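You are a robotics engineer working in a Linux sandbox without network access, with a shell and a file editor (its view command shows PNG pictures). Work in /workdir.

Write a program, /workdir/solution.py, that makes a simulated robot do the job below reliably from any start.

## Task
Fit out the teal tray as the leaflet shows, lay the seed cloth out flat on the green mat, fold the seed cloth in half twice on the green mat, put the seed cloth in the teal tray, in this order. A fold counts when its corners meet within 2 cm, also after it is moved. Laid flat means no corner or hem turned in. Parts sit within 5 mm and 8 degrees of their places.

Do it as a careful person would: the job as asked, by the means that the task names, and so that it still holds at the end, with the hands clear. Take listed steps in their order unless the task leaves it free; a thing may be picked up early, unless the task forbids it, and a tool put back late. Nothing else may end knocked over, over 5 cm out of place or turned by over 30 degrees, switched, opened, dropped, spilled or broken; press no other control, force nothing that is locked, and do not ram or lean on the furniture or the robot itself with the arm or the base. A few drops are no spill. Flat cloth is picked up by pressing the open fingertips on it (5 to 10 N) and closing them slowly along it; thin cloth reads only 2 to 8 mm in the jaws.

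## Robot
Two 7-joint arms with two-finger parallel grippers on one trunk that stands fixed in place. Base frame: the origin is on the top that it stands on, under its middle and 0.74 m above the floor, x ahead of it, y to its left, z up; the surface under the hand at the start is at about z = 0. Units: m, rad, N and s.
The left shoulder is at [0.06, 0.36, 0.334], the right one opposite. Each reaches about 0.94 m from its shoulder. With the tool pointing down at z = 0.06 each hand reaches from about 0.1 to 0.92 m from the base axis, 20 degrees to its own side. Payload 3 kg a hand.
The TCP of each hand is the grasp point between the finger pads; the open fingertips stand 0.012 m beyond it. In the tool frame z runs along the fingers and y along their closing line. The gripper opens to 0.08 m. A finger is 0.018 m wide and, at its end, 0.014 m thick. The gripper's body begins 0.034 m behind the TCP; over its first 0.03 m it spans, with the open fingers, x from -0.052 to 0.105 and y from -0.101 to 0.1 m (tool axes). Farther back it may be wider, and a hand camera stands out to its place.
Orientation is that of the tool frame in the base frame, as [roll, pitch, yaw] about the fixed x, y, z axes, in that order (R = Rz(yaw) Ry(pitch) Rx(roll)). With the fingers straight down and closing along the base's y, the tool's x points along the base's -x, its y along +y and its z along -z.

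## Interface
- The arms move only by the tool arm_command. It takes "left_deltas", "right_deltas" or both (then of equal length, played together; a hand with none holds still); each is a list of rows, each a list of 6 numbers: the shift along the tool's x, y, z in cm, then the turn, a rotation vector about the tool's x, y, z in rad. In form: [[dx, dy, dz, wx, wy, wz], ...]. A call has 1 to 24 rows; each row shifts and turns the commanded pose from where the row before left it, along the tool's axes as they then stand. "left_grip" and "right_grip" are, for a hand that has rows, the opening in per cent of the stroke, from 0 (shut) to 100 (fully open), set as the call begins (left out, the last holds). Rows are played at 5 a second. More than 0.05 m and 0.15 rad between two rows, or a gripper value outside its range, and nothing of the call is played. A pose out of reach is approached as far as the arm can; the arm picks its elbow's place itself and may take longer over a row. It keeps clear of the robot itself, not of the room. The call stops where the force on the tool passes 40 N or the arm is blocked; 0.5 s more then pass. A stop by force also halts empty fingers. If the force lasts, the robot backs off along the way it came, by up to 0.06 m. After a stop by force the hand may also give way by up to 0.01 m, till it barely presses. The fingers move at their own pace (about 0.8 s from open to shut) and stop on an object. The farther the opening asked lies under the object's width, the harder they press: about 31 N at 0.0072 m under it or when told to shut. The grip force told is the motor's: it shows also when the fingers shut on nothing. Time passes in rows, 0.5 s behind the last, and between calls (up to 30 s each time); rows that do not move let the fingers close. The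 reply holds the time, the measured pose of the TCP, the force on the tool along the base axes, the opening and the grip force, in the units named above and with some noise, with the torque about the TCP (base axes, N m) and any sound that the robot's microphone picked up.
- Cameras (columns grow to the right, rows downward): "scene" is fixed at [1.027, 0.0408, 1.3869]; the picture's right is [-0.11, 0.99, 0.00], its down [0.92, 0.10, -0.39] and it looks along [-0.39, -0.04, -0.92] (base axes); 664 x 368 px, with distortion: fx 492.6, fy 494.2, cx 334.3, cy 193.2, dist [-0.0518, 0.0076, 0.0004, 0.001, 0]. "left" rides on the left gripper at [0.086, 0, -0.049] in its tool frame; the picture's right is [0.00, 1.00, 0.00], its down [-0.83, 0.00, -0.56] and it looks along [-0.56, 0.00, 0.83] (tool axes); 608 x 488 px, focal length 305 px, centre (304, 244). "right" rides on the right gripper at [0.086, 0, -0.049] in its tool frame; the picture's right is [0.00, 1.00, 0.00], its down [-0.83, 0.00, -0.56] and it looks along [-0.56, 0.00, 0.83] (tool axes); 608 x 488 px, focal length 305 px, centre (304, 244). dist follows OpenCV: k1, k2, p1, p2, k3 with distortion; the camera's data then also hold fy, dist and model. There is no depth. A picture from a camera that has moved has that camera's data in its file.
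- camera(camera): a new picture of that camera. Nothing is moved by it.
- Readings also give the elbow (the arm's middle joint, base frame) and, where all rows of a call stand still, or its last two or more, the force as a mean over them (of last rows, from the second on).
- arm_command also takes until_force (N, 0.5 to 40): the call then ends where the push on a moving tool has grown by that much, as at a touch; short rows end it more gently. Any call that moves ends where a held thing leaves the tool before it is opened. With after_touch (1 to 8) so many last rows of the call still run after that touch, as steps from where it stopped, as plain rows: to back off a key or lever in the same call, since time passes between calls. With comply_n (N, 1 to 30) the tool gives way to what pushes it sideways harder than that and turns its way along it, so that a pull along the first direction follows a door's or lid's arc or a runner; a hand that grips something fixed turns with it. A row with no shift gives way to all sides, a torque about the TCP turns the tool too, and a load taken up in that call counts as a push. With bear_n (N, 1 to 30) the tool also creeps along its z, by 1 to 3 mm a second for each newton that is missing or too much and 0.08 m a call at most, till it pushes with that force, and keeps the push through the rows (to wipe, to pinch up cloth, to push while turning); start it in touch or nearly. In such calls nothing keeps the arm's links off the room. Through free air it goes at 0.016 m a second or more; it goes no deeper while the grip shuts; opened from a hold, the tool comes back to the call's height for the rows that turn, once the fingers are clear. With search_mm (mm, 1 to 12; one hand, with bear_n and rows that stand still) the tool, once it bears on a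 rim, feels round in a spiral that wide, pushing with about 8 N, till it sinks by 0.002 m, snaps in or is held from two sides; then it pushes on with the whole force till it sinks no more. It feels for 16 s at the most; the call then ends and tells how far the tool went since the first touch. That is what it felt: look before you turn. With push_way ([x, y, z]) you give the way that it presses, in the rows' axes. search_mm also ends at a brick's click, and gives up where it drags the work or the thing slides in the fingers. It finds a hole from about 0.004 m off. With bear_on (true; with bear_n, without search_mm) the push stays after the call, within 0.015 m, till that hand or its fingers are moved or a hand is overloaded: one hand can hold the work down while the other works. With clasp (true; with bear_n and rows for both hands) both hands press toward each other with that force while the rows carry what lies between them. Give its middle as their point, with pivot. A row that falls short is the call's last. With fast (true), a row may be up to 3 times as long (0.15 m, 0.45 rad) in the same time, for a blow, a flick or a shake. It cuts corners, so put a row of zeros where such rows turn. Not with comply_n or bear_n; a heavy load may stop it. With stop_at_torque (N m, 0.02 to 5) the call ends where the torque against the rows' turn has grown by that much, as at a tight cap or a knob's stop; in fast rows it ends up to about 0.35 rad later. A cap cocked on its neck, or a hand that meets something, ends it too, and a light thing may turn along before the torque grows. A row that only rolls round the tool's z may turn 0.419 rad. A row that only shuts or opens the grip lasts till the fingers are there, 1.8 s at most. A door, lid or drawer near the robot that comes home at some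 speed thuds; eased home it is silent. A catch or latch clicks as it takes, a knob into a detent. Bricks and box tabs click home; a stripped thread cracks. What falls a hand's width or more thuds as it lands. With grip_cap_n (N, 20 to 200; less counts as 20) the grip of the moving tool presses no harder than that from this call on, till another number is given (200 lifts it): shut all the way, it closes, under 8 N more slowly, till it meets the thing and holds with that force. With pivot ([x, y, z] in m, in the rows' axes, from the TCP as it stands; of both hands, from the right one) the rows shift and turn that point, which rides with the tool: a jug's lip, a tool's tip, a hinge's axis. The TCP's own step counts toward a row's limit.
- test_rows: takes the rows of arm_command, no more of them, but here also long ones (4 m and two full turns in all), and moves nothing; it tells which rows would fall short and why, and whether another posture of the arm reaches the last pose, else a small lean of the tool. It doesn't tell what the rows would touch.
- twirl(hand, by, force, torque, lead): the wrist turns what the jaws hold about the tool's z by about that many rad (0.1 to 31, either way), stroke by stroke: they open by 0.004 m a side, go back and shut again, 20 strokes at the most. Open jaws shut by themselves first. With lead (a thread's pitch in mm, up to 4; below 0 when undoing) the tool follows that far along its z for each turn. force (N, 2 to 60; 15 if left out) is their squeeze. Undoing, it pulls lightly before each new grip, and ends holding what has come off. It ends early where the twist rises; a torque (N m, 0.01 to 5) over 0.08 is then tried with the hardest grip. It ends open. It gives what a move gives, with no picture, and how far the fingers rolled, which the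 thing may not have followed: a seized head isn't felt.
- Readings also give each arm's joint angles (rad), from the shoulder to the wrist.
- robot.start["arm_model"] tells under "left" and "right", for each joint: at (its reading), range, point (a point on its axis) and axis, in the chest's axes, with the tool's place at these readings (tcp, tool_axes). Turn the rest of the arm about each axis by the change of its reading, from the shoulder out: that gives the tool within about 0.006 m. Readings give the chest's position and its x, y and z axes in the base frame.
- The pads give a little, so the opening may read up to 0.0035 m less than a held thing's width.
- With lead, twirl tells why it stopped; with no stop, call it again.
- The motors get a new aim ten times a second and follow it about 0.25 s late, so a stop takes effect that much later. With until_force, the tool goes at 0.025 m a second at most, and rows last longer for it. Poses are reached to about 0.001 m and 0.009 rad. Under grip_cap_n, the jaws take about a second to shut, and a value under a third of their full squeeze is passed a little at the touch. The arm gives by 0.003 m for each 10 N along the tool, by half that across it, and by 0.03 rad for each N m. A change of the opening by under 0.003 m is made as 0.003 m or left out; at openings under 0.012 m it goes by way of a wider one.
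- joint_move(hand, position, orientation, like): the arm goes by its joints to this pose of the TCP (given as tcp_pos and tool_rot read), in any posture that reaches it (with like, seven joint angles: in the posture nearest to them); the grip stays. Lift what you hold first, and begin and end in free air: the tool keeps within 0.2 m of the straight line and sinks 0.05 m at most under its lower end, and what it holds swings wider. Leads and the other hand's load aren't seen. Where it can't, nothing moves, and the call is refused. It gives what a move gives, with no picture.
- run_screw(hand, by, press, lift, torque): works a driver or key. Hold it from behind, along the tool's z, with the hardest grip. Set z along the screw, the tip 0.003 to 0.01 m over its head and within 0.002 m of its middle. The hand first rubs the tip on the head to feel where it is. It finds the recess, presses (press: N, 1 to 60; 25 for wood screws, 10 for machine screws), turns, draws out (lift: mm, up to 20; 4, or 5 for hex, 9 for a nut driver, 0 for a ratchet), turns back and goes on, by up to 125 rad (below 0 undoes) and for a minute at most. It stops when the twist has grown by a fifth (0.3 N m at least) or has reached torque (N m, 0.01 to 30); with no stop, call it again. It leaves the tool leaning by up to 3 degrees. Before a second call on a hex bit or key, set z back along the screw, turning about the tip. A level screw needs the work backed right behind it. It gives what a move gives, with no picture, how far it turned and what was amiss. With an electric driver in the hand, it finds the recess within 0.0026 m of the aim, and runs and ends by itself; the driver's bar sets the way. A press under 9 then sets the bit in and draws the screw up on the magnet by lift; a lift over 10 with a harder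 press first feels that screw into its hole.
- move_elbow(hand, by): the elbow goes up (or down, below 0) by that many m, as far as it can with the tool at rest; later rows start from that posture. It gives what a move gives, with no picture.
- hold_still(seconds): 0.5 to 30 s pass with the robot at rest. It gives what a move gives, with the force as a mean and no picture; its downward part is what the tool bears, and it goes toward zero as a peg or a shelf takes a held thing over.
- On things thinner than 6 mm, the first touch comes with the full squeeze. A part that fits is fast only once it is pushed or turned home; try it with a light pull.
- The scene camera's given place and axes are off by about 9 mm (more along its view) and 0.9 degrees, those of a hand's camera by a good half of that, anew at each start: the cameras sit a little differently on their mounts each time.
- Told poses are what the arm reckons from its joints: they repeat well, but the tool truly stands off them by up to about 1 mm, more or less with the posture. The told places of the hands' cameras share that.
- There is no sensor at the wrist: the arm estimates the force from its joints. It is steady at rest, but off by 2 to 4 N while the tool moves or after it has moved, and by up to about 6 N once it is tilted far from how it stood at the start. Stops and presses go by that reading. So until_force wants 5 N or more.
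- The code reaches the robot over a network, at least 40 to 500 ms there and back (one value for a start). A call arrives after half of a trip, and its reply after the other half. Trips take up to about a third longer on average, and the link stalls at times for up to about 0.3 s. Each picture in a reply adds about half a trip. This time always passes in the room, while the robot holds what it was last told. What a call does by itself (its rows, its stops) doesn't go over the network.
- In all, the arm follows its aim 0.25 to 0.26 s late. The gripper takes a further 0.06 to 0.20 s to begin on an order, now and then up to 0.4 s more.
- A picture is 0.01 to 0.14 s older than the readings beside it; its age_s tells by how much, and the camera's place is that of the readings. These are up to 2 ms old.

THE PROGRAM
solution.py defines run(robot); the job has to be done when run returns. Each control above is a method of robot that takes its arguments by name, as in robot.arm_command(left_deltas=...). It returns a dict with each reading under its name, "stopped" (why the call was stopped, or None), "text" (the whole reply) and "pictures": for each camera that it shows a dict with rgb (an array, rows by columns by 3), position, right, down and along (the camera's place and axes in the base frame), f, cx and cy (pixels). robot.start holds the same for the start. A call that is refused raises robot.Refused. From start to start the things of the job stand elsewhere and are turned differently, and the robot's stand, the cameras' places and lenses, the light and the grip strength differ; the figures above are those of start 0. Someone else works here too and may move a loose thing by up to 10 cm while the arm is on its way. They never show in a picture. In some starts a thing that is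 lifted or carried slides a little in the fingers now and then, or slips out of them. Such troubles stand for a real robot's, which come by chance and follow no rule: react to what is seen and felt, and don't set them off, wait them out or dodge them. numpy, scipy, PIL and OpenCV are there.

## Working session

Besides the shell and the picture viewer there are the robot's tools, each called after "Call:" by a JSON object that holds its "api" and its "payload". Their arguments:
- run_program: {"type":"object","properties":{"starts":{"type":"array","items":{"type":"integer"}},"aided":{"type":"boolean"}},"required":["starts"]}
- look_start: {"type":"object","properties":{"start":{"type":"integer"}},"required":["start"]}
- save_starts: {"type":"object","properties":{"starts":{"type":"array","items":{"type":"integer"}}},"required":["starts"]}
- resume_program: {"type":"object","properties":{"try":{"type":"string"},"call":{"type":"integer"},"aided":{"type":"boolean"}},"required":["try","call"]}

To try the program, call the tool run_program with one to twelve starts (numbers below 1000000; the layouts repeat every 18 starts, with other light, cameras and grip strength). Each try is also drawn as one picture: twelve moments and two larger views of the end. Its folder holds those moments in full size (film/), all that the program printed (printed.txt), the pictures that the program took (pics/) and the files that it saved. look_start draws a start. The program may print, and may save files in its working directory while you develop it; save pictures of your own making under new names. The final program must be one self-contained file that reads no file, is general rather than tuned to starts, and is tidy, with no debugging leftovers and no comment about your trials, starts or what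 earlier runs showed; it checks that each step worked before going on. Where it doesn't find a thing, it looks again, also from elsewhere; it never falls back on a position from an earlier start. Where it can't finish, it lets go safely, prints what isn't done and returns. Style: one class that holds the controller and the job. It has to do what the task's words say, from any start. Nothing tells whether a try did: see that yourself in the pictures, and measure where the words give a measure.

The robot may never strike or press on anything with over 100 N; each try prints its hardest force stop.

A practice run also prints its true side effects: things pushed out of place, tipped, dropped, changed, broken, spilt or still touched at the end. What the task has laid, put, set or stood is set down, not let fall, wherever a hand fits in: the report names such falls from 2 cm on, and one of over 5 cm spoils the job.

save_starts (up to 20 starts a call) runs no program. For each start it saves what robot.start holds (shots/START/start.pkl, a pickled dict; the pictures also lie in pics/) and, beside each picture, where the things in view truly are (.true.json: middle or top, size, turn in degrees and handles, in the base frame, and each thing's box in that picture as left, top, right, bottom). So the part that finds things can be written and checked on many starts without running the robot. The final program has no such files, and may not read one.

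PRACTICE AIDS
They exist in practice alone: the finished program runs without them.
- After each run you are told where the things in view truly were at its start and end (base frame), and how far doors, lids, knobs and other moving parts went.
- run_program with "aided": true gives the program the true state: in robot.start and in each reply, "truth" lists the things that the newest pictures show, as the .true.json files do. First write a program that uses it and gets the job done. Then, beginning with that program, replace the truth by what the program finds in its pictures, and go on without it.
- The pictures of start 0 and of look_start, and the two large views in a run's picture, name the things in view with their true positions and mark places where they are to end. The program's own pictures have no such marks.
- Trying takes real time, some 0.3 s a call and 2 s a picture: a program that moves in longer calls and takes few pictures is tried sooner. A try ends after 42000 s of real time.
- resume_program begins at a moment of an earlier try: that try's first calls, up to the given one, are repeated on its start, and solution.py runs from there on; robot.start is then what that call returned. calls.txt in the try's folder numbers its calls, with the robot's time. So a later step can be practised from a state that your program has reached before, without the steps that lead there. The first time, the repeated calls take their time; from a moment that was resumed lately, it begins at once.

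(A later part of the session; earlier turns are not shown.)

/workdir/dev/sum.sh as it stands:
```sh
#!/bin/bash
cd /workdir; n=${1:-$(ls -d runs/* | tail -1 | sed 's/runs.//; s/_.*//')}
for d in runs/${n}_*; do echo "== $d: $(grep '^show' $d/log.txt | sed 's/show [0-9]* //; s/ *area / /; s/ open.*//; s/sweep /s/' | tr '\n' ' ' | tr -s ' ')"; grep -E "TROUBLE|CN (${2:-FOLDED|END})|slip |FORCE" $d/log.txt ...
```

```bash
cd /workdir; cat src/f_parts.py; cat dev/ed.py dev/mont.py
```

```text
        self.leaflet = locate_leaflet([self.corrected(view) for view in views[2:4]], self.mat)

    def table(self, pitch=0.004):
        return table_grid((0.16, self.mat[1] - 0.64), (self.mat[0] + 0.27, self.mat[1] + 0.56), pitch)

    def seat(self, slot):
        return beside(self.tray, (0.0, slot), TRAY_FLOOR + LATH[2] / 2)

    def look_round(self, wider=0.0):
        """Find the tray, the board, the laths and the free part of the mat, from three sides."""
        self.rise(HANDS)
        views = []
        for x, aside, z, yaw, pitch in ((0.41, 0.38, 0.33, 0.4, -0.2), (0.5, 0.47, 0.33, 1.57, -0.15), (0.66, 0.25, 0.31, 2.8, -0.1)):
            self.move({hand: camera_pose((x, self.mat[1] + max(aside - wider, 0.25) * SIDE[hand]), z + wider / 2, -yaw * SIDE[hand], pitch)
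                       for hand in HANDS}, opening=STROKE)
            views += [self.look(hand) for hand in HANDS]
            self.unwind()
        grid = self.table()
        allowed = np.ones(grid.shape[:2], np.float32)
        if self.leaflet is not None:
            allowed[(grid @ self.leaflet.normal < self.leaflet.depth) & (np.abs(grid[..., 1] - self.mat[1]) < 0.24)] = 0
        self.tray = locate_tray(views[0::2], grid)
        self.board = locate_board(views[1::2], grid[:-15])
        self.laths = locate_laths(views, grid, allowed, [] if self.tray is None else [self.seat(slot) for slot in SLOTS])
        green = np.any([sample(mat_mask(view.rgb).astype(np.float32), project(view, at(grid, 0.0))) > 0.5 for view in views], 0)
        taken = (covered(grid - self.mat[:2], self.mat[2], np.full(2, self.mat[3] - 0.02), 0.004) > 0.5) & ~green
        self.clearance = 0.004 * cv2.distanceTransform((~taken).astype(np.uint8), cv2.DIST_L2, 3)
        PARTS(self)

    def see_tray(self, hand):
        """Find the tray afresh from above; returns the view."""
        for z in (0.27, 0.37, 0.3):
            self.travel(hand, camera_pose(beside(self.tray, (-0.06, 0.0), 0.0), z, self.tray[3], -0.25))
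            view = self.look(hand)
            tray = locate_tray([view], self.table())
            if tray is not None:
                moved, self.tray = np.linalg.norm((tray - self.tray)[:2]), tray
                TRAYERR(self)
                if moved < 0.02:
                    return view
        raise Trouble("the tray was not found")

    def tray_stayed(self, hand):
        """Whether the tray is still where it was seen."""
        tray, share = fit_tray([self.look(hand)], self.tray)
        NOTE('   stayed', np.round((tray - self.tray)[[0, 1, 3]] * 1000, 1), round(share, 2))
        ahead, aside = (tray - self.tray)[:2] @ turned(self.tray[3])[:2, :2]
        return share > 0.3 and abs(ahead) < 0.01 and abs(aside) < 0.004

    # ------------------------------------------------------------ moving rigid things

    def rise(self, hands):
        low = {hand: raised(self.aim[hand], SAFE_HEIGHT - self.aim[hand][2]) for hand in hands
               if self.aim[hand][2] < SAFE_HEIGHT - 0.03}
        if low:
            self.move(low, step=0.03)

    def travel(self, hand, goal):
        """Take one hand to a pose by a way that is clear of the table's things, and park the other."""
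        other, start = OTHER[hand], self.aim[hand]
        holding = self.width(hand) < STROKE - 0.01 and self.state[hand + "_grasp_force"] > 5
        self.rise([other])
        parked = pose((0.5, self.mat[1] + SIDE[other] * 0.53 + 0.03), 0.38, -0.3 * SIDE[other])
        if np.linalg.norm(self.aim[other] - parked) > 0.02:
            self.move({other: parked})
        ends = [raised(p, max(SAFE_HEIGHT - p[2], 0.0)) for p in (start, goal)]
        path = [ends[0], *(shifted(p, (max(0.46 - p[0], 0.0), 0.0)) for p in ends), ends[1], goal]
        if np.linalg.norm((goal - start)[:2]) < 0.12 and min(start[2], goal[2]) > 0.1:
            path = [goal]
        path = [p for p, before in zip(path, [start] + path) if np.linalg.norm(p - before) > 1e-4] or [goal]
        (self.carry if holding else self.move)({hand: path}, step=0.035, rest=1)
        if np.linalg.norm(self.aim[hand] - goal) > 0.004:
            self.move({hand: raised(self.aim[hand], max(0.2 - self.aim[hand][2], 0.0))})
            self.unwind()
            self.move({hand: [ends[1], goal]}, step=0.025, rest=1)
        if np.linalg.norm(self.aim[hand] - goal) > 0.004:
            raise Trouble("the " + hand + " hand could not get to its place")

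    def lower(self, hand, goal, clear):
        """Bring a hand down to a pose, feeling its way over the last stretch; returns by how much it fell short."""
        if self.aim[hand][2] > goal[2] + clear + 0.002 and self.move({hand: raised(goal, clear)}, step=0.02):
            return clear
        for _ in range(4):
            before = self.measured(hand)[2]
            self.move({hand: goal}, step=0.004, until_force=7)
            if self.measured(hand)[2] - goal[2] < 0.006 or before - self.measured(hand)[2] < 0.003:
                break
        LOG('lowered', self, [hand])
        return self.measured(hand)[2] - goal[2]

    def release(self, hand, opening):
        self.stay([hand], 1, opening=opening)
        self.move({hand: shifted(raised(self.aim[hand], 0.06), -0.06 * tool_axes(self.aim[hand])[:2, 2])}, step=0.02)

    # ------------------------------------------------------------ the laths

    def lath_grips(self, hand, lath, offsets):
        """The ways in which a hand can take a lath, the best first; an offset puts its middle ahead of the fingers."""
        grips, boxes = [], self.boxes(lath)
        jaws = ((0.046, 0.0), (0.039, 0.0), (0.032, 0.0), (0.036, 0.005), (0.036, -0.005))
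        for turns, offset, (opening, aside) in product(range(-2, 3), offsets, jaws):
            place = pose(lath, lath[2], lath[3] + turns * np.pi, lath[4] * (-1) ** turns)
            p = bringing(pose((offset, aside), 0.0, 0.0), place)
            if not in_reach(hand, p):
                continue
            tips = finger_points(p, opening)
            floor = max([0.001] + [size[2] for box, size in boxes if beyond_box(tips, box, size).min() < 0.0025])
            depth = min(p[2] - floor - 0.0015, 0.003)
            bite = depth + (0.006 if abs(lath[5]) < 0.25 else 0.003 if abs(lath[5]) < 1.0 else 0.009)
            p[2] += TIP - depth
            missed = sum(np.linalg.norm((miss - p)[:2]) < 0.012 for miss in self.misses)
            if self.room_at(p, skip=lath) > 0.008 and self.room_at(raised(p, 0.1), STROKE) > 0.008 and bite > -0.001:
                worth = 100 * bite + 10 * opening - 20 * abs(aside) - 2 * abs(offset) - 0.05 * abs(p[3] + SIDE[hand] * 0.9) - 0.4 * missed
                grips.append(SimpleNamespace(pose=p, opening=opening, bite=bite, worth=worth,
                                             held=pose((offset, 0.0), depth - TIP, 0.0)))
        return sorted(grips, key=lambda grip: -grip.worth)

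    def seating_grips(self, lath):
        """The grips with which the left hand can put a lath straight into the tray."""
        grips = self.lath_grips("left", lath, (0.04,)) if abs(lath[5]) < 0.3 and abs(lath[4]) < 0.04 else []
        return [grip for grip in grips if grip.bite > 0.007 and np.linalg.norm(grip.pose[:2] - shoulder("left")) < 0.75]

    def take_lath(self, hand, lath, grip):
        """Take a lath, after a last look at it from just above."""
        self.move({hand: self.aim[hand]}, opening=STROKE)
        self.travel(hand, raised(grip.pose, 0.1))
        view = self.look(hand)
        now, share = fit_lath([view], [yellowness(view)], lath, [0.01, 0.01, FIXED, 0.05, FIXED, FIXED], (16, 8, 4, 2))
        NOTE('   hover', hand, np.round((now - lath)[[0, 1, 3]] * 1000, 1), round(share, 2), 'bite %.1f open %.0f s %.0f' % (grip.bite * 1000, grip.opening * 1000, grip.held[0] * 1000))
        if share < 0.25 or np.linalg.norm((now - lath)[:2]) > 0.025:
            raise Trouble("the lath is no longer where it was seen")
        goal = shifted(grip.pose, now - lath) + [0, 0, 0, now[3] - lath[3], 0, 0]
        goal[:2] += (turned(now[3] - lath[3]) - np.eye(3))[:2, :2] @ (grip.pose - lath)[:2]
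        self.stay([hand], 1, opening=grip.opening)
        short = self.lower(hand, goal, 0.025)
        if short < grip.bite - 0.0015:
            self.stay([hand], 1, opening=0.0)
            LOG('shut', self, [hand])
            self.move({hand: raised(self.aim[hand], 0.008)}, step=0.004)
            if 0.008 < self.width(hand) < 0.029:
                self.laths = [other for other in self.laths if other is not lath]
                self.carry({hand: raised(self.aim[hand], 0.06)}, step=0.02)
                LOG('lifted', self, [hand])
                return grip.held - [0, 0, max(short, 0.0), 0, 0, 0]
        self.misses.append(grip.pose)
        self.release(hand, grip.opening)
        raise Trouble("a lath could not be taken")

    def free_place(self, hand, held):
        """Where on the mat a hand can lay its lath for the left hand."""
        places = np.array([pose(self.mat[:2] + [x, y], LATH[2] / 2, yaw)
                           for x, y, yaw in product(*[np.arange(-0.165, 0.17, 0.015)] * 2, np.pi / 4 * np.arange(-4, 5))])
        along, across = (places[:, None, :2] + np.linspace(-0.109, 0.109, 9)[:, None] * way(places[:, 3] + turn).T[:, None]
                         for turn in (0.0, np.pi / 2))
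        own, hands = (sample(self.clearance, (spots - self.table()[0, 0])[..., ::-1] / 0.004, 1.0) for spots in (along, across))
        worth = (np.minimum(own.min(1), 0.07) + 0.01 * np.minimum(hands / 0.02, 1).sum(1)
                 - 0.003 * np.abs(places[:, 3] - self.aim[hand][3]) - 0.1 * np.abs(places[:, 1] - self.mat[1] - 0.08))
        for k in np.argsort(-worth):
            if (own[k].min() < 0.02 or np.abs(along[k] - self.mat[:2]).max() > self.mat[3] / 2 - 0.03
                    or any(beyond_box(along[k], box, size).min() < 0.05 for box, size in self.boxes())):
                continue
            p = bringing(held, places[k])
            if in_reach(hand, p) and self.room_at(p) > 0.003 and self.seating_grips(places[k]):
                return places[k]
        raise Trouble("there is no room on the mat for a lath")

    def lay_lath(self, hand, held):
        """Lay a held lath flat on the mat; returns its place. One that is held on edge is then tipped over."""
        place = self.free_place(hand, held)
        goal = bringing(held, place)
        NOTE('   stage', np.round(place, 3), np.round(goal, 3))
        if self.width(hand) > 0.017:
            self.travel(hand, raised(goal, 0.1))
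            self.lower(hand, raised(goal, -0.002), 0.018)
        else:
            side = left_of(way(goal[3])) * np.sign(cross(way(goal[3]), self.mat[:2] - goal[:2]) or 1.0)
            goal = shifted(goal, -0.018 * side)
            self.travel(hand, raised(goal, 0.1))
            self.lower(hand, raised(goal, 0.004), 0.018)
            self.stay([hand], 1, opening=0.05)
            start = pose(goal, TIP + 0.018, goal[3])
            self.move({hand: [start, shifted(start, 0.036 * side)]}, step=0.006, rest=1)
        self.release(hand, 0.05)
        return place

    def lath_in_hand(self, hand, held):
        """How a lath lies in a hand, seen against the mat, or None if its end is out of sight."""
        self.carry({hand: shifted(self.aim[hand], -0.2 * left_of(way(self.tray[3])))}, rest=1)
        view = seen_from_hand(self.look(hand), self.measured(hand))
        image = yellowness(view)
        points = np.linspace([-0.095, 0, 0], [-0.03, 0, 0], 131) + [0, 0, held[2]]
        yellow = sample(image, project(view, points)[None])[0] > 0.3
        if yellow[:12].any() or not yellow.any():
            return None
        guess = held + [points[yellow.argmax(), 0] + LATH[0] / 2 - held[0], 0, 0, 0, 0, 0]
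        now, share = fit_lath([view], [image], guess, [0.01, 0.001, 0.002, FIXED, 0.05, FIXED], (24, 10, 5, 3), LATH - [0.001, 0.0013, 0.001])
        NOTE('   in hand', np.round(now * 1000, 1), round(share, 2), round(held[2] * 1000, 1))
        return now * [1, 0, 1, 0, 1, 0] if share > 0.4 else None

    def seat_lath(self, held, slot):
        """Lower the left hand's lath into a slot."""
        hand = "left"
        for _ in range(3):
            self.see_tray(hand)
            now = self.lath_in_hand(hand, held)
            if now is None:
                break
            goal = bringing(now, self.seat(slot))
            self.carry({hand: [raised(goal, 0.12), raised(goal, 0.07)]}, step=0.03, rest=1)
            if self.tray_stayed(hand):
                short = self.lower(hand, raised(goal, -0.003), 0.04) - 0.003
                NOTE('   short %.1f' % (short * 1000))
                if short < 0.005 and self.holds(hand):
                    self.release(hand, 0.031)
                    return
            self.carry({hand: raised(self.aim[hand], 0.05)}, step=0.02)
        self.lay_lath(hand, held)

    def bring_lath(self, loose, slot):
        """Bring the handiest of the loose laths into a slot, by way of the mat if need be."""
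        direct = [(grip.worth, lath, grip) for lath in loose for grip in self.seating_grips(lath)[:1]]
        if not direct:
            options = [(grip.worth - 2 * np.linalg.norm(lath[:2] - self.mat[:2]) - np.linalg.norm(lath[:2] - shoulder(hand)), hand, lath, grip)
                       for lath in loose for hand in HANDS for grip in self.lath_grips(hand, lath, np.arange(-0.09, 0.091, 0.015))[:1]]
            if not options:
                raise Trouble("no loose lath can be reached")
            _, hand, lath, grip = max(options, key=lambda option: option[0])
            lath = self.lay_lath(hand, self.take_lath(hand, lath, grip))
            direct = [(0.0, lath, self.seating_grips(lath)[0])]
        _, lath, grip = max(direct, key=lambda option: option[0])
        held = self.take_lath("left", lath, grip)
        if self.width("left") > 0.019:
            self.seat_lath(held, slot)
        else:
            self.lay_lath("left", held)

    def fit_laths(self):
        """Fill the tray's four slots."""
        failures = 0
        for _ in range(ROUNDS):
            self.look_round(0.07 * (failures % 3))
            try:
                if self.tray is None:
                    raise Trouble("the tray was not found")
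                self.label = None if self.board is None else beside(self.board, HOLDER, BOARD[2] + PLATE_HEIGHT)
                slots = [slot_of(lath, self.tray) for lath in self.laths]
                empty = [slot for slot in SLOTS if slot not in slots]
                if not empty:
                    return
                self.bring_lath([lath for lath, slot in zip(self.laths, slots) if slot is None], empty[0])
                failures = 0
            except Trouble as trouble:
                NOTE('TROUBLE', trouble)
                failures += 1
                if failures > GIVE_UP: raise
        raise Trouble("the laths are not all in their slots")

    # ------------------------------------------------------------ the label

    def see_label(self, hand, label, lean, height):
        """Look from above at a label that should stand at a place; returns where it stands, or None."""
        self.travel(hand, raised(pose(label, label[2], label[3], lean), height))
        place, share = fit_label(self.look(hand), label, [0.006, 0.006, FIXED, 0.05, FIXED, FIXED], 0.034)
        NOTE('   label', np.round(place * 1000, 1), round(share, 2), [(t['centre'], t['yaw'], t['tilt']) for t in TRUE(self, 'white seed label')])
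        return place if share > 0.5 else None

    def take_label(self, hand, lean):
        """Take the label by the edges of its plate; returns its place in the hand."""
        self.move({hand: self.aim[hand]}, opening=STROKE)
        for height in (0.09, 0.05):
            place = self.see_label(hand, self.label, lean, height)
            if place is None:
                raise Trouble("the label was not found")
            self.label = place
        held = pose((0.0, 0.0), -0.004, 0.0, lean)
        if self.lower(hand, bringing(held, place), 0.03) < 0.005:
            self.stay([hand], 1, opening=0.0)
            LOG('shut', self, [hand])
            if abs(self.width(hand) - PLATE[1]) < 0.006:
                self.label = None
                self.carry({hand: raised(self.aim[hand], 0.035)}, step=0.008)
                return held
        self.release(hand, STROKE)
        raise Trouble("the label could not be taken")

    def seat_label(self, hand, held):
        """Lower a held label into the tray's pocket."""
        for _ in range(5):
            self.see_tray(hand)
            seat = beside(self.tray, POCKET, POCKET_FLOOR + PLATE_HEIGHT)
            self.carry({hand: [raised(bringing(held, seat), z) for z in (0.09, 0.042)]}, step=0.025, rest=1)
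            view = self.look(hand)
            now, share = fit_label(seen_from_hand(view, self.measured(hand)), held, [0.002, 0.001, 0.002, 0.05, 0.1, 0.02], 0.0)
            pocket = locate_pocket(view, self.tray)
            NOTE('   in hand', np.round(now * 1000, 1).tolist(), round(share, 2), None if pocket is None else np.round((pocket - seat[:2]) * 1000, 1))
            held = now if share > 0.5 else held
            if pocket is not None:
                seat[:2] = pocket
                goal = bringing(held, seat)
                self.carry({hand: raised(goal, 0.032)}, step=0.005, rest=1)
                if self.lower(hand, raised(goal, -0.005), 0.04) > 0.012:
                    self.stay([hand], 3, bear_n=12, search_mm=4, push_way=(-UP @ tool_axes(goal)).tolist())
                    LOG('searched', self, [hand])
                    self.lower(hand, pose(self.aim[hand], goal[2] - 0.005, *goal[3:]), 0.04)
                NOTE('   short %.1f' % ((self.measured(hand)[2] - goal[2]) * 1000))
                if abs(self.measured(hand)[2] - goal[2]) < 0.0042 and self.holds(hand):
                    self.release(hand, 0.07)
                    self.label = seat
                    return
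            self.carry({hand: raised(self.aim[hand], 0.04)}, step=0.01)
        raise Trouble("the label would not go into the pocket")

    def fit_label(self):
        pocket = beside(self.tray, POCKET, 0.0)
        options = [(max(abs(np.linalg.norm(arm_of(hand, pose(p, 0.0, p[3], lean))) - 0.54) for p in (pocket, self.label))
                    + 0.1 * abs(lean), hand, lean) for hand in HANDS for lean in (-0.2, -0.1, 0.0, 0.1, 0.2)]
        _, hand, lean = min(options)
        NOTE('   label by', hand, lean)
        self.seat_label(hand, self.take_label(hand, lean))
        self.see_label(hand, self.label, lean, 0.08)

def sub(f, a, b):
    s = open(f).read(); assert s.count(a) == 1, (f, a, s.count(a)); open(f, 'w').write(s.replace(a, b))
def between(f, a, b, new):
    s = open(f).read(); assert s.count(a) == 1, (f, a, s.count(a)); i = s.index(a); j = len(s) if b is None else s.index(b, i + 1)
    open(f, 'w').write(s[:i] + new + s[j:])
A, B, C, D, E, F, G = ['/workdir/src/' + n + '.py' for n in ('a_head', 'b_vision', 'c_parts_vision', 'd_cloth_vision', 'e_class', 'f_parts', 'g_cloth')]
DBG = '/workdir/dev/dbg.py'
import sys,cv2,numpy as np
out=sys.argv[1]; cols=int(sys.argv[2]); sc=float(sys.argv[3])
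ims=[]
for f in sys.argv[4:]:
    i=cv2.imread(f)
    i=cv2.resize(i,None,fx=sc,fy=sc,interpolation=cv2.INTER_CUBIC if sc>1 else cv2.INTER_AREA)
    cv2.putText(i,'/'.join(f.split('/')[-3:]).replace('/pics','').replace('.png',''),(3,14),0,0.5,(0,0,255),1)
    ims.append(i)
H=max(i.shape[0] for i in ims);W=max(i.shape[1] for i in ims)
rows=(len(ims)+cols-1)//cols
M=np.zeros((rows*H,cols*W,3),np.uint8)
for k,i in enumerate(ims): M[k//cols*H:k//cols*H+i.shape[0],k%cols*W:k%cols*W+i.shape[1]]=i
cv2.imwrite(out,M)
```

```bash
cd /workdir; dev/sum.sh 052 'FOLDED|END|spine|turned|stowed'; ls runs | tail -30 | tr '\n' ' '
```

```text
== runs/052_start0:  0.12 0.24 0.54 s0.92 s0.93 s0.93 s0.94 s0.95 0.95 s0.95 s0.95 s0.96 s0.96 s0.97 0.97 s0.87 s0.88 FLAT 0.98 fold 0.98 fold 0.50 stack 0.25 end 
   CN FOLDED [[614,-153,5],[614,-147,5],[612,166,1],[615,163,2]] pairs 4 6 all 319 0.012
   CN FOLDED [[617,-143,2],[617,-138,2],[619,-134,15],[622,-140,16]] pairs 5 7 all 16 0.02
   CN spine [[619,-155,4],[619,-150,3],[619,-142,15],[624,-152,18]] pairs 5 12 all 17 0.043
   CN turned [[617,82,2],[617,87,1],[617,95,13],[622,86,17]] pairs 5 11 all 17 0.086
   CN stowed [[605,248,15],[604,248,13],[603,261,26],[606,250,29]] pairs 2 12 all 18 0.058
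   CN END [[605,248,16],[604,248,13],[603,262,26],[606,250,30]] pairs 3 13 all 19 0.035
== runs/052_start1:  0.12 0.26 0.41 0.60 0.81 0.79 s0.85 s0.85 0.84 s0.84 s0.84 s0.84 s0.84 0.83 s0.84 s0.87 s0.87 s0.87 s0.87 0.87 s0.84 s0.84 s0.84 s0.84 0.84 s0.82 s0.84 s0.87 s0.87 s0.88 s0.88 0.88 
TROUBLE the cloth would not lie flat
== runs/052_start11:  0.13 0.25 0.35 0.35 0.68 0.55 s0.91 s0.94 s0.95 s0.96 s0.95 0.98 FLAT 1.01 fold 1.01 fold 0.51 stack 0.26 end 
   CN FOLDED [[610,-99,2],[616,-97,1],[619,217,2],[615,213,1]] pairs 6 6 all 316 0.013
   CN FOLDED [[610,-91,1],[617,-89,1],[611,-99,8],[603,-68,13]] pairs 7 11 all 32 0.051
   CN spine [[609,-109,1],[615,-107,1],[609,-117,8],[599,-85,13]] pairs 6 11 all 34 0.045
   CN turned [[591,114,1],[597,116,1],[590,108,6],[583,139,11]] pairs 6 8 all 32 0.087
   CN stowed [[593,252,27],[612,279,9],[609,275,15],[600,308,21]] pairs 8 30 all 57 0.06
   CN END [[593,252,24],[612,281,9],[609,277,16],[601,311,21]] pairs 9 31 all 60 0.044
== runs/052_start12:  0.13 0.31 0.56 0.62 0.61 0.42 0.36 0.45 0.73 0.36 0.59 
TROUBLE the cloth would not lie flat
== runs/052_start13:  0.13 0.29 0.84 0.47 0.78 s0.97 s0.98 s0.98 s0.99 s0.99 0.99 s0.90 FLAT 1.00 fold 1.00 fold 0.50 stack 0.25 end 
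   CN FOLDED [[612,167,1],[612,-144,2],[617,-150,4],[616,162,2]] pairs 6 8 all 317 0.018
   CN FOLDED [[610,-145,12],[614,-142,3],[619,-144,6],[614,-150,12]] pairs 6 6 all 12 0.033
   CN spine [[611,-156,13],[615,-158,4],[620,-160,6],[616,-166,13]] pairs 6 10 all 12 0.05
   CN turned [[634,87,10],[639,86,3],[644,84,6],[641,78,10]] pairs 6 8 all 11 0.093
   CN stowed [[621,252,20],[623,245,11],[627,244,14],[623,241,17]] pairs 5 6 all 12 0.065
   CN END [[622,254,21],[623,245,11],[627,245,14],[624,242,19]] pairs 5 7 all 13 0.032
== runs/052_start14:  0.14 0.33 0.56 s0.85 s0.85 s0.87 s0.90 s0.90 s0.90 0.90 s0.88 s0.87 s0.88 s0.88 0.88 s0.89 s0.90 s0.89 s0.90 0.89 s0.88 s0.88 s0.88 s0.89 0.88 s0.87 s0.88 s0.88 s0.89 s0.90 s0.99 FLAT 1.00 fold 1.00 fold 0.48 stack 0.27 end 
   CN FOLDED [[602,-122,1],[613,-143,22],[606,162,2],[585,161,1]] pairs 21 32 all 306 0.023
   CN FOLDED [[603,-143,1],[611,-140,1],[630,-148,5],[610,-142,19]] pairs 9 18 all 28 0.03
   CN spine [[602,-158,1],[610,-156,1],[629,-165,4],[614,-158,17]] pairs 8 17 all 28 0.048
   CN turned [[573,77,1],[580,81,1],[598,70,6],[585,78,17]] pairs 8 17 all 26 0.088
   CN stowed [[581,229,5],[584,243,9],[596,226,20],[591,241,27]] pairs 15 17 all 27 0.061
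   CN END [[582,232,5],[584,245,9],[595,229,22],[591,244,26]] pairs 14 16 all 26 0.041
== runs/052_start2:  0.14 0.29 0.36 s0.82 s0.91 s0.92 s0.92 s0.92 s0.92 0.93 FLAT 0.98 fold 0.98 fold 0.48 stack 0.25 end 
   CN FOLDED [[616,-95,2],[580,-99,1],[584,216,1],[587,219,5]] pairs 6 36 all 318 0.024
   CN FOLDED [[620,-88,4],[583,-90,1],[602,-80,21],[599,-95,13]] pairs 17 21 all 37 0.021
   CN spine [[616,-107,5],[579,-108,1],[592,-96,21],[595,-113,13]] pairs 19 21 all 37 0.043
   CN turned [[631,131,6],[595,129,1],[609,141,19],[611,125,13]] pairs 17 20 all 36 0.085
   CN stowed [[629,293,18],[594,283,5],[606,312,28],[611,293,20]] pairs 18 21 all 39 0.057
   CN END [[628,294,18],[594,284,5],[608,312,29],[610,293,20]] pairs 18 21 all 39 0.031
== runs/052_start3:  0.12 0.37 0.57 s0.98 s0.99 FLAT 0.99 fold 0.99 fold 0.51 stack 0.27 end 
   CN FOLDED [[610,163,1],[596,-137,1],[601,-163,1],[617,151,4]] pairs 14 26 all 326 0.015
   CN FOLDED [[624,-130,11],[601,-125,1],[607,-151,2],[623,-135,7]] pairs 6 23 all 28 0.016
   CN spine [[629,-126,12],[604,-131,1],[613,-157,1],[630,-140,5]] pairs 16 24 all 37 0.046
   CN turned [[614,89,7],[586,86,1],[591,61,2],[610,76,6]] pairs 14 25 all 37 0.088
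   CN stowed [[650,253,28],[626,223,5],[625,221,14],[640,238,25]] pairs 9 18 all 45 0.061
   CN END [[650,253,29],[626,223,5],[625,221,14],[640,238,26]] pairs 9 18 all 45 0.031
== runs/052_start4:  0.12 0.19 0.66 FLAT 1.00 fold 1.00 fold 0.94 fold 0.51 stack 0.25 end 
   CN FOLDED [[392,-91,1],[401,218,15],[667,241,1],[705,-73,1]] pairs 267 309 all 431 0.026
   CN FOLDED [[610,-96,1],[598,216,1],[599,221,2],[617,-95,2]] pairs 5 7 all 317 0.015
   CN FOLDED [[610,-89,1],[607,-71,16],[612,-98,8],[616,-88,2]] pairs 6 12 all 29 0.037
   CN spine [[611,-101,1],[602,-80,18],[611,-109,9],[616,-99,3]] pairs 6 11 all 32 0.057
   CN turned [[626,136,1],[616,151,19],[626,127,7],[632,138,2]] pairs 6 11 all 29 0.1
   CN stowed [[614,303,14],[603,324,26],[610,295,21],[617,302,18]] pairs 5 10 all 30 0.071
   CN END [[614,303,14],[601,324,27],[610,295,22],[618,303,18]] pairs 6 12 all 31 0.051
== runs/052_start5:  0.15 0.37 s0.97 FLAT 0.99 fold 0.99 fold 0.51 stack 0.26 end 
   CN FOLDED [[582,65,1],[612,-246,1],[617,-252,2],[613,59,1]] pairs 8 32 all 319 0.018
   CN FOLDED [[618,-234,10],[614,-240,1],[619,-246,3],[620,-241,10]] pairs 7 8 all 14 0.016
   CN spine [[619,-235,11],[617,-243,1],[621,-248,3],[621,-243,10]] pairs 7 8 all 15 0.048
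   CN turned [[563,-18,8],[558,-26,1],[562,-32,3],[563,-28,9]] pairs 7 7 all 15 0.092
   CN stowed [[585,151,15],[574,136,5],[577,133,7],[579,137,14]] pairs 5 8 all 21 0.066
   CN END [[584,148,14],[573,136,5],[576,132,7],[577,135,14]] pairs 5 8 all 19 0.037
== runs/052_start7:  0.12 0.23 0.56 0.70 FLAT 1.01 fold 1.01 fold 0.51 stack 0.25 end 
   CN FOLDED [[617,59,1],[612,-253,1],[578,-253,1],[584,62,1]] pairs 33 34 all 316 0.015
   CN FOLDED [[614,-247,10],[616,-242,1],[579,-243,1],[602,-236,26]] pairs 10 23 all 37 0.026
   CN spine [[612,-265,9],[614,-261,1],[577,-260,1],[605,-250,22]] pairs 9 21 all 37 0.044
   CN turned [[586,-21,8],[590,-18,1],[554,-22,1],[580,-6,21]] pairs 9 21 all 36 0.088
   CN stowed [[587,148,22],[592,147,11],[559,131,5],[584,165,30]] pairs 12 19 all 49 0.061
   CN END [[587,148,23],[592,146,11],[559,131,5],[582,165,31]] pairs 13 19 all 49 0.044
== runs/052_start9:  0.15 0.30 0.79 s1.00 s1.00 s0.99 FLAT 0.98 fold 0.98 fold 0.51 stack 0.26 end 
   CN FOLDED [[615,-151,2],[609,-151,1],[613,166,1],[617,157,4]] pairs 6 10 all 317 0.015
   CN FOLDED [[620,-143,1],[613,-143,1],[619,-142,16],[621,-143,13]] pairs 4 7 all 16 0.017
   CN spine [[620,-157,2],[613,-157,1],[620,-142,16],[621,-156,14]] pairs 7 12 all 22 0.043
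   CN turned [[626,91,2],[620,90,1],[625,107,16],[627,93,13]] pairs 6 11 all 23 0.085
   CN stowed [[608,256,11],[602,251,5],[611,275,29],[607,256,19]] pairs 8 10 all 35 0.058
   CN END [[608,256,11],[602,251,5],[612,274,28],[608,256,18]] pairs 7 10 all 34 0.034
045_start2 046_start3 047_start3 048_start3 049_start3 050_start3 051_start0 051_start1 051_start11 051_start12 051_start13 051_start14 051_start2 051_start3 051_start4 051_start5 051_start7 051_start9 052_start0 052_start1 052_start11 052_start12 052_start13 052_start14 052_start2 052_start3 052_start4 052_start5 052_start7 052_start9 
```

```bash
cd /workdir; python3 dev/mont.py v/a.png 6 0.62 runs/052_start1/show_0[4-9].png runs/052_start1/show_1[0-5].png; python3 dev/mont.py v/b.png 6 0.62 runs/052_start12/show_*.png;  grep -v -E '^   (snap)' runs/052_start1/log.txt | grep -E 'corners|show' | sed -n 7,40p | cut -c1-170
```

```text
   corners [[571, 200, 1], [686, -25, 2], [406, -77, 1], [415, 40, 2]] sides [223. 253. 285. 117.] 0.61 0.027
show 4  area 0.60 open 0.61
   corners [[381, 146, 15], [388, -111, 15], [677, -23, 3], [684, 142, 12]] sides [303. 257. 302. 165.] 0.82 0.018
show 5  area 0.81 open 0.82
   corners [[659, 177, 4], [701, -56, 3], [387, -56, 1], [362, 105, 11]] sides [306. 237. 314. 163.] 0.8 0.02
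show 6  area 0.79 open 0.80
   corners [[382, 138, 16], [388, -94, 17], [683, -89, 3], [684, 122, 13]] sides [302. 232. 295. 211.] 0.85 0.018
show 7 sweep area 0.85 open 0.85
   corners [[380, 136, 15], [389, -120, 16], [680, -81, 4], [683, 122, 13]] sides [303. 256. 294. 203.] 0.85 0.018
show 8 sweep area 0.85 open 0.85
   corners [[381, 137, 15], [389, -120, 16], [680, -82, 4], [686, 119, 12]] sides [306. 257. 294. 201.] 0.84 0.018
show 9  area 0.84 open 0.84
   corners [[694, 131, 4], [685, -94, 1], [370, -79, 7], [380, 127, 3]] sides [314. 225. 315. 206.] 0.83 0.022
show 10 sweep area 0.84 open 0.83
   corners [[693, 130, 4], [685, -94, 1], [370, -83, 1], [379, 125, 4]] sides [314. 224. 315. 208.] 0.82 0.015
show 11 sweep area 0.84 open 0.82
   corners [[693, 130, 4], [686, -90, 1], [371, -84, 1], [379, 125, 4]] sides [314. 220. 315. 209.] 0.82 0.015
show 12 sweep area 0.84 open 0.82
   corners [[694, 128, 4], [687, -89, 1], [371, -84, 1], [380, 126, 3]] sides [314. 217. 316. 210.] 0.82 0.015
show 13 sweep area 0.84 open 0.82
   corners [[691, 131, 4], [687, -89, 1], [371, -84, 2], [376, 122, 1]] sides [315. 220. 316. 206.] 0.82 0.013
show 14  area 0.83 open 0.82
   corners [[383, 140, 15], [411, -88, 17], [688, -85, 3], [687, 130, 12]] sides [304. 230. 277. 215.] 0.84 0.02
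show 15 sweep area 0.84 open 0.84
   corners [[379, 141, 13], [401, -156, 2], [677, -72, 3], [687, 129, 12]] sides [308. 298. 289. 201.] 0.87 0.018
show 16 sweep area 0.87 open 0.87
   corners [[377, 140, 13], [402, -153, 1], [676, -73, 3], [686, 128, 12]] sides [309. 294. 285. 201.] 0.88 0.023
show 17 sweep area 0.87 open 0.88
   corners [[378, 140, 13], [401, -148, 9], [682, -83, 3], [686, 127, 12]] sides [308. 289. 288. 210.] 0.87 0.02
show 18 sweep area 0.87 open 0.87
   corners [[373, 136, 10], [401, -148, 9], [682, -83, 3], [685, 128, 12]] sides [312. 285. 288. 211.] 0.87 0.02
show 19 sweep area 0.87 open 0.87
   corners [[375, 139, 10], [401, -145, 11], [683, -80, 3], [686, 126, 12]] sides [311. 285. 290. 206.] 0.87 0.019
show 20  area 0.87 open 0.87
```

View /workdir/v/a.png

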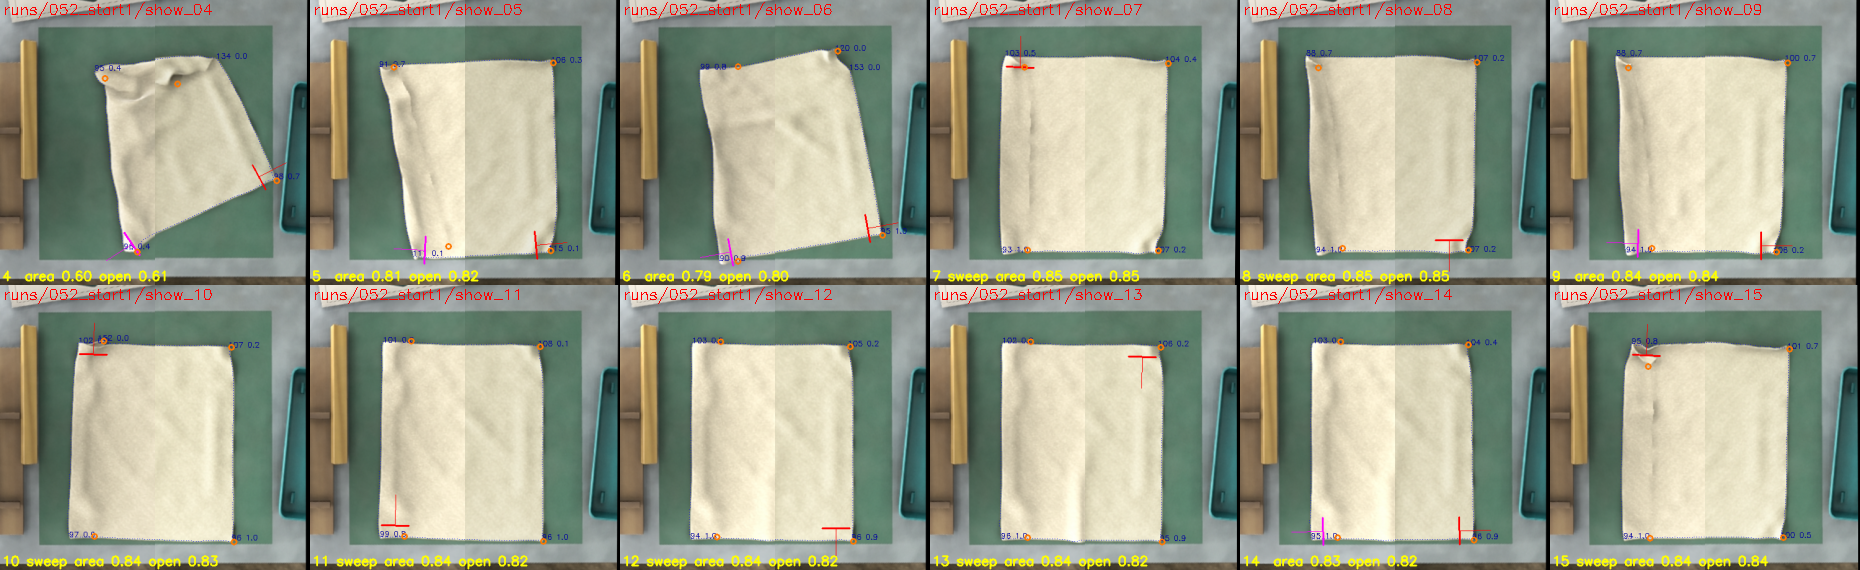

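View /workdir/v/b.png

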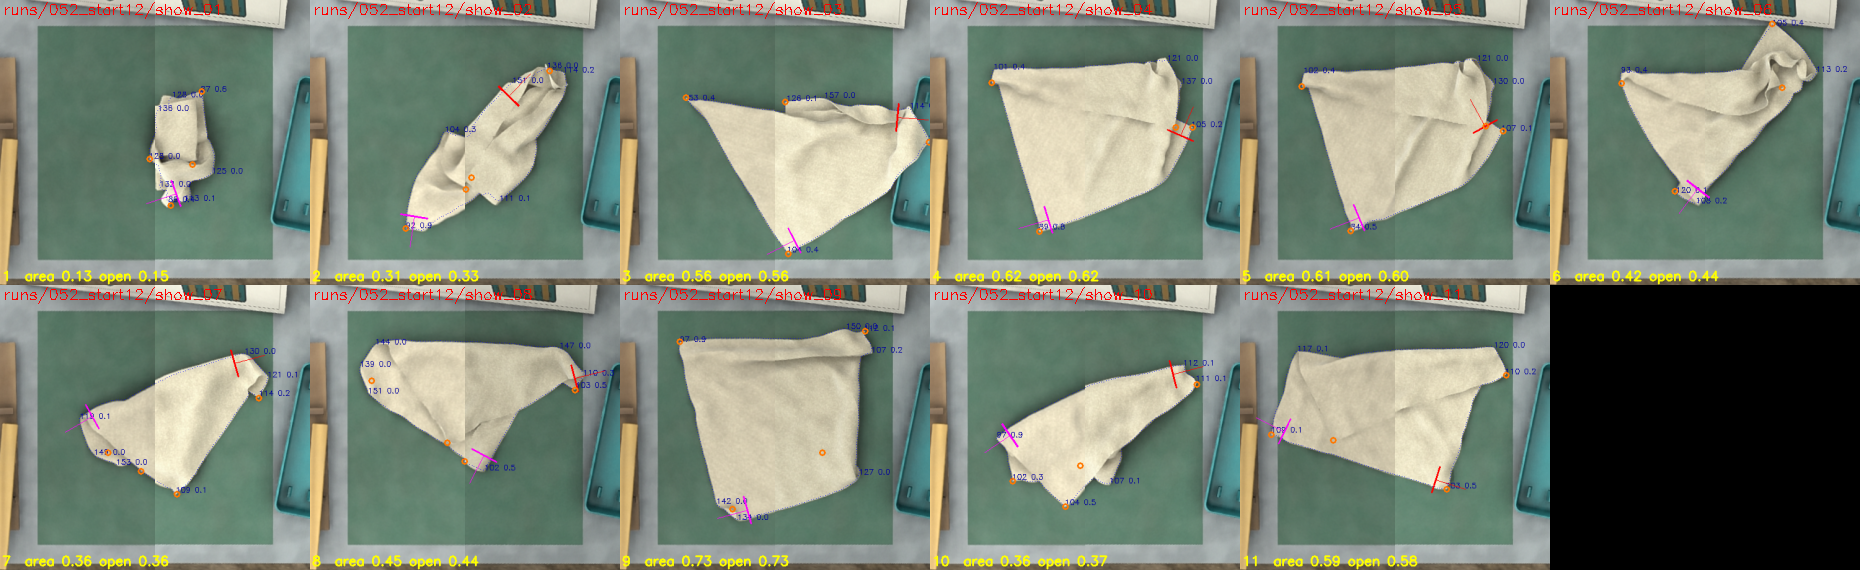

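```bash
cd /workdir; for s in 0 2 3 4 5 7 9 11 13 14; do echo "== $s"; tac runs/052_start$s/log.txt | awk '/^show.*fold/{exit} {print}' | tac | grep -E 'pressed|pinch |lifted|CN (pinched|over|laid|open|swept)' | sed 's/| r .*//' | awk '!/pressed/ || n++<1' | head -9 | cut -c1-125; done
```

```text
== 0
 382.4 pressed   l [545 147  14] F[-1  0  5] w44.0 g0 
 384.3 pinch     l [547 126  14] F[-2  2  9] w6.6 g23 
 385.3 lifted    l [545 126  25] F[1 1 0] w6.2 g22 
   CN pinched [[614,-147,5],[614,-141,5],[597,160,8],[601,158,14]] pairs 6 7 all 307 0.034
   CN over [[614,-147,5],[614,-141,5],[599,-43,75],[602,-43,82]] pairs 6 8 all 130 0.094
   CN laid [[613,-147,11],[613,-141,9],[612,-85,9],[613,-84,18]] pairs 6 9 all 63 0.03
   CN open [[614,-147,6],[615,-142,5],[614,-81,11],[618,-144,21]] pairs 5 16 all 66 0.034
   CN swept [[617,-146,4],[617,-141,3],[619,-136,18],[621,-142,19]] pairs 5 6 all 17 0.021
   CN swept [[617,-143,2],[617,-138,2],[619,-134,15],[622,-140,16]] pairs 5 7 all 16 0.02
== 2
 340.9 pressed   l [542 197  14] F[ 0 -1  5] w44.0 g0 
 343.1 pinch     l [543 175  14] F[2 0 9] w5.3 g23 
 344.3 lifted    l [542 176  25] F[ 0 -1  0] w5.0 g22 
   CN pinched [[616,-93,3],[580,-97,1],[585,209,5],[583,198,21]] pairs 20 36 all 306 0.034
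   CN over [[616,-94,3],[580,-97,1],[609,9,74],[594,-3,82]] pairs 21 36 all 132 0.102
   CN laid [[617,-92,11],[581,-95,1],[602,-28,20],[588,-40,24]] pairs 19 37 all 73 0.038
   CN open [[618,-93,7],[581,-96,1],[608,-77,31],[595,-97,21]] pairs 24 26 all 45 0.031
   CN swept [[618,-91,7],[582,-93,1],[608,-76,29],[597,-96,17]] pairs 22 24 all 42 0.029
   CN swept [[620,-88,4],[583,-90,1],[602,-80,21],[599,-95,13]] pairs 17 21 all 37 0.021
== 3
 178.5 pressed   l [545 148  14] F[-1  1  3] w43.9 g0 
 179.9 pinch     l [546 126  14] F[0 3 7] w3.1 g28 
 180.9 lifted    l [545 126  26] F[ 0  0 -3] w3.1 g28 
   CN pinched [[572,156,17],[599,-129,1],[604,-154,1],[587,147,28]] pairs 21 25 all 312 0.041
   CN over [[600,-86,87],[599,-129,1],[604,-154,1],[603,-106,88]] pairs 20 25 all 110 0.101
   CN laid [[592,-84,32],[599,-126,1],[604,-152,2],[601,-122,27]] pairs 26 26 all 75 0.04
   CN open [[610,-125,20],[599,-127,1],[605,-153,2],[597,-145,7]] pairs 12 19 all 34 0.035
   CN swept [[620,-125,15],[600,-126,1],[606,-152,2],[621,-136,7]] pairs 14 22 all 33 0.023
   CN swept [[624,-130,11],[601,-125,1],[607,-151,2],[623,-135,7]] pairs 6 23 all 28 0.016
== 4
 194.9 pressed   l [532 204  13] F[-1  1  5] w43.7 g0 
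 196.6 pinch     l [534 181  14] F[-3  1  8] w2.4 g37 
 198.0 lifted    l [532 182  25] F[-1 -1  0] w2.4 g37 
   CN pinched [[610,-94,1],[579,206,18],[585,211,17],[616,-92,2]] pairs 6 8 all 306 0.032
   CN over [[610,-94,1],[589,-2,92],[595,8,93],[616,-92,2]] pairs 6 12 all 138 0.113
   CN laid [[607,-93,1],[579,-46,16],[599,-38,10],[613,-92,2]] pairs 6 22 all 59 0.044
   CN open [[609,-93,1],[588,-70,22],[608,-90,28],[615,-92,3]] pairs 6 26 all 40 0.041
   CN swept [[609,-91,1],[596,-69,23],[611,-100,6],[615,-90,2]] pairs 6 10 all 38 0.037
   CN swept [[610,-89,1],[607,-71,16],[612,-98,8],[616,-88,2]] pairs 6 12 all 29 0.037
== 5
 126.1 pressed   l [544  47  13] F[-2  2  5] w43.2 g0 
 127.9 pinch     l [544  25  14] F[-2  2  8] w6.8 g14 
 128.9 lifted    l [543  26  25] F[-1  2 -1] w6.4 g12 
   CN pinched [[588,57,5],[612,-244,1],[617,-249,3],[595,51,7]] pairs 7 9 all 307 0.032
   CN over [[584,-144,80],[612,-244,1],[617,-249,3],[587,-145,81]] pairs 3 7 all 134 0.099
   CN laid [[604,-184,17],[612,-245,1],[617,-250,2],[606,-185,22]] pairs 5 7 all 69 0.036
   CN open [[615,-240,13],[612,-245,1],[617,-250,3],[617,-246,12]] pairs 6 7 all 14 0.02
   CN swept [[616,-237,11],[613,-242,1],[618,-247,3],[618,-243,10]] pairs 6 7 all 13 0.018
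   CN swept [[618,-234,10],[614,-240,1],[619,-246,3],[620,-241,10]] pairs 7 8 all 14 0.016
== 7
 185.9 pressed   l [549  45  13] F[-2  3  5] w44.1 g0 
 187.8 pinch     l [548  23  14] F[-3  1  7] w5.5 g34 
 188.8 lifted    l [547  24  24] F[-2  1  0] w5.5 g34 
   CN pinched [[605,36,40],[612,-249,1],[578,-249,1],[591,47,18]] pairs 28 34 all 297 0.04
   CN over [[597,-169,100],[612,-249,1],[578,-249,1],[586,-156,89]] pairs 20 34 all 131 0.1
   CN laid [[606,-201,29],[612,-249,2],[578,-249,1],[599,-192,25]] pairs 12 34 all 65 0.035
   CN open [[612,-251,16],[615,-249,1],[578,-249,1],[604,-239,29]] pairs 15 19 all 39 0.048
   CN swept [[613,-250,11],[615,-246,1],[578,-246,1],[608,-236,27]] pairs 11 22 all 41 0.027
   CN swept [[614,-247,10],[616,-242,1],[579,-243,1],[602,-236,26]] pairs 10 23 all 37 0.026
== 9
 191.8 pressed   l [545 151  14] F[-1  1  2] w43.8 g0 
 193.2 pinch     l [547 128  14] F[-1  2  7] w5.2 g41 
 194.2 lifted    l [546 129  26] F[0 0 1] w5.2 g41 
   CN pinched [[615,-149,3],[608,-149,1],[594,162,1],[601,152,1]] pairs 7 12 all 312 0.037
   CN over [[615,-149,3],[608,-149,1],[588,-37,77],[601,-46,73]] pairs 7 16 all 137 0.103
   CN laid [[615,-148,4],[608,-148,1],[603,-83,8],[612,-97,30]] pairs 8 28 all 66 0.035
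   CN open [[617,-148,1],[610,-148,1],[615,-148,17],[617,-148,15]] pairs 3 7 all 17 0.019
   CN swept [[618,-146,1],[612,-146,1],[617,-145,17],[619,-145,14]] pairs 4 6 all 17 0.018
   CN swept [[620,-143,1],[613,-143,1],[619,-142,16],[621,-143,13]] pairs 4 7 all 16 0.017
== 11
 368.1 pressed   l [551 203  14] F[-2  0  5] w43.8 g0 
 369.6 pinch     l [552 181  14] F[-2  2  7] w2.7 g20 
 370.8 lifted    l [550 181  26] F[-2  0  3] w2.7 g20 
   CN pinched [[609,-97,3],[616,-95,1],[600,213,24],[584,209,1]] pairs 8 28 all 311 0.031
   CN over [[609,-97,3],[615,-95,1],[605,-1,101],[595,-11,80]] pairs 7 25 all 138 0.101
   CN laid [[609,-93,2],[614,-91,1],[604,-67,40],[591,-62,20]] pairs 5 24 all 47 0.057
   CN open [[610,-93,2],[616,-91,1],[606,-100,20],[598,-60,14]] pairs 6 20 all 41 0.052
   CN swept [[609,-95,1],[615,-93,1],[609,-103,11],[601,-67,16]] pairs 6 13 all 37 0.051
   CN swept [[610,-91,1],[617,-89,1],[611,-99,8],[603,-68,13]] pairs 7 11 all 32 0.051
== 13
 344.8 pressed   l [547 150  14] F[0 0 2] w43.6 g0 
 346.2 pinch     l [548 128  14] F[-1  1  7] w4.8 g40 
 347.2 lifted    l [547 128  26] F[0 0 0] w4.6 g39 
   CN pinched [[585,161,2],[611,-143,2],[616,-147,3],[585,157,12]] pairs 6 11 all 310 0.031
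   CN over [[569,-44,70],[611,-143,2],[616,-147,3],[579,-37,80]] pairs 6 16 all 139 0.1
   CN laid [[586,-73,8],[612,-141,5],[617,-144,6],[587,-91,48]] pairs 6 44 all 77 0.048
   CN open [[600,-142,24],[613,-141,4],[618,-144,6],[609,-149,21]] pairs 6 12 all 26 0.039
   CN swept [[608,-146,13],[613,-142,3],[618,-144,6],[613,-151,13]] pairs 6 7 all 13 0.033
   CN swept [[610,-145,12],[614,-142,3],[619,-144,6],[614,-150,12]] pairs 6 6 all 12 0.033
== 14
 725.4 pressed   l [542 148  14] F[-1  0  5] w43.6 g0 
 726.9 pinch     l [544 126  15] F[-1  0  8] w3.8 g34 
 728.0 lifted    l [542 126  26] F[ 0 -2  0] w3.4 g33 
   CN pinched [[603,-122,1],[608,-131,29],[565,149,15],[559,150,13]] pairs 6 30 all 286 0.04
   CN over [[603,-122,1],[605,-129,32],[570,-43,81],[549,-50,90]] pairs 24 32 all 127 0.098
   CN laid [[602,-148,1],[608,-136,16],[602,-84,28],[582,-81,23]] pairs 20 21 all 73 0.047
   CN open [[603,-146,1],[610,-140,11],[626,-138,28],[585,-126,40]] pairs 14 23 all 47 0.04
   CN swept [[603,-145,1],[611,-143,4],[627,-147,16],[599,-146,22]] pairs 9 20 all 29 0.043
   CN swept [[603,-143,1],[611,-140,1],[630,-148,5],[610,-142,19]] pairs 9 18 all 28 0.03
```

```bash
cd /workdir; fs=""; for s in 0 2 3 4 5 7 9 11 13 14; do fs="$fs $(ls runs/052_start$s/snap_*.png | tail -1)"; done; python3 dev/mont.py v/a.png 5 0.95 $fs; cat src/b_vision.py | head -90
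```

```text
# ---------------------------------------------------------------- pictures

def make_view(picture, hand, opening):
    """A pinhole view: the picture, and its camera's place and axes as the robot tells them."""
    rgb = np.asarray(picture["rgb"], np.float32)
    f, cx, cy = picture["f"], picture["cx"], picture["cy"]
    if picture.get("dist") is not None:
        lens = np.array([[f, 0, cx], [0, picture.get("fy", f), cy], [0, 0, 1.0]])
        ideal = np.array([[f, 0, cx], [0, f, cy], [0, 0, 1.0]])
        rgb = cv2.undistort(rgb, lens, np.asarray(picture["dist"], float), None, ideal)
    axes = Rotation.from_matrix(np.column_stack([picture[k] for k in ("right", "down", "along")]))
    return SimpleNamespace(hand=hand, opening=opening, rgb=rgb, place=np.asarray(picture["position"], float),
                           axes=axes.as_matrix(), f=f, centre=np.array([cx, cy], float))


def remounted(view, offset):
    """The view with its camera shifted and turned in its own axes."""
    return SimpleNamespace(**{**vars(view), "place": view.place + view.axes @ offset[:3],
                              "axes": view.axes @ Rotation.from_rotvec(offset[3:]).as_matrix()})


def seen_from_hand(view, p):
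    """The view in the upright axes of a hand at a pose."""
    axes = tool_axes(p) @ FLIP
    return SimpleNamespace(**{**vars(view), "place": (view.place - p[:3]) @ axes, "axes": axes.T @ view.axes})


def project(view, points):
    local = (np.asarray(points, float) - view.place) @ view.axes
    return view.centre + view.f * local[..., :2] / np.maximum(local[..., 2:], 1e-4)


def on_plane(view, pixels, z=0.0):
    """Where the rays of some pixels meet a level plane."""
    rays = at((np.asarray(pixels, float) - view.centre) / view.f, 1.0) @ view.axes.T
    return view.place + rays * (z - view.place[2]) / np.minimum(rays[..., 2:], -1e-3)


def sample(image, pixels, fill=0.0):
    pixels = np.clip(pixels, -1e4, 1e4).astype(np.float32)
    return cv2.remap(image, pixels[..., 0], pixels[..., 1], cv2.INTER_LINEAR,
                     borderMode=cv2.BORDER_CONSTANT, borderValue=(fill,) * 4)


def chroma(rgb, blur=1.0):
    """log(G/R) and log(G/B): colour without brightness."""
    logs = np.log(cv2.GaussianBlur(rgb, (0, 0), blur) + 4.0)
    return logs[..., 1] - logs[..., 0], logs[..., 1] - logs[..., 2]


def mat_mask(rgb):
    red, blue = chroma(rgb, 1.5)
    return (red > 0.1) & (red + blue > 0.25) & (red - blue < 0.46)


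def finger_mask(view):
    """The part of a hand's picture where its own fingers can be."""
    v, u = np.indices(view.rgb.shape[:2])
    below = (v - view.centre[1]) / view.f
    rise = ramp(below, 0.3, 0.8)
    aside = np.abs(u - view.centre[0]) / view.f * (0.095 - 0.045 * rise) - view.opening / 2
    return (below > 0.22) & (aside > -0.017) & (aside < 0.022 + 0.008 * rise)


def table_grid(low, high, pitch):
    """The places of the cells of a map of the table."""
    axes = [np.arange(a, b, pitch) for a, b in zip(low, high)]
    return np.stack(np.meshgrid(*axes, indexing="ij"), -1)


def contour_of(mask, grid):
    """The outline of a map's largest patch, in metres, or None."""
    found = cv2.findContours(mask.astype(np.uint8), cv2.RETR_EXTERNAL, cv2.CHAIN_APPROX_NONE)[0]
    if not found:
        return None
    cells = max(found, key=cv2.contourArea)[:, 0]
    return grid[cells[:, 1], cells[:, 0]]


def area_of(polygon):
    return 0.5 * float(cross(polygon, np.roll(polygon, -1, 0)).sum())


def find_edges(view, image, points, tangents, outward, reach, least):
    """Look across a model's edges for the steepest outward fall of an image (NaN is unseen).

    Returns the pixels found, the edges' normals in the picture, which points found one and which are in view.
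    """
    pixels = project(view, points)
    along = unit(project(view, points + 1e-3 * tangents) - pixels)
```

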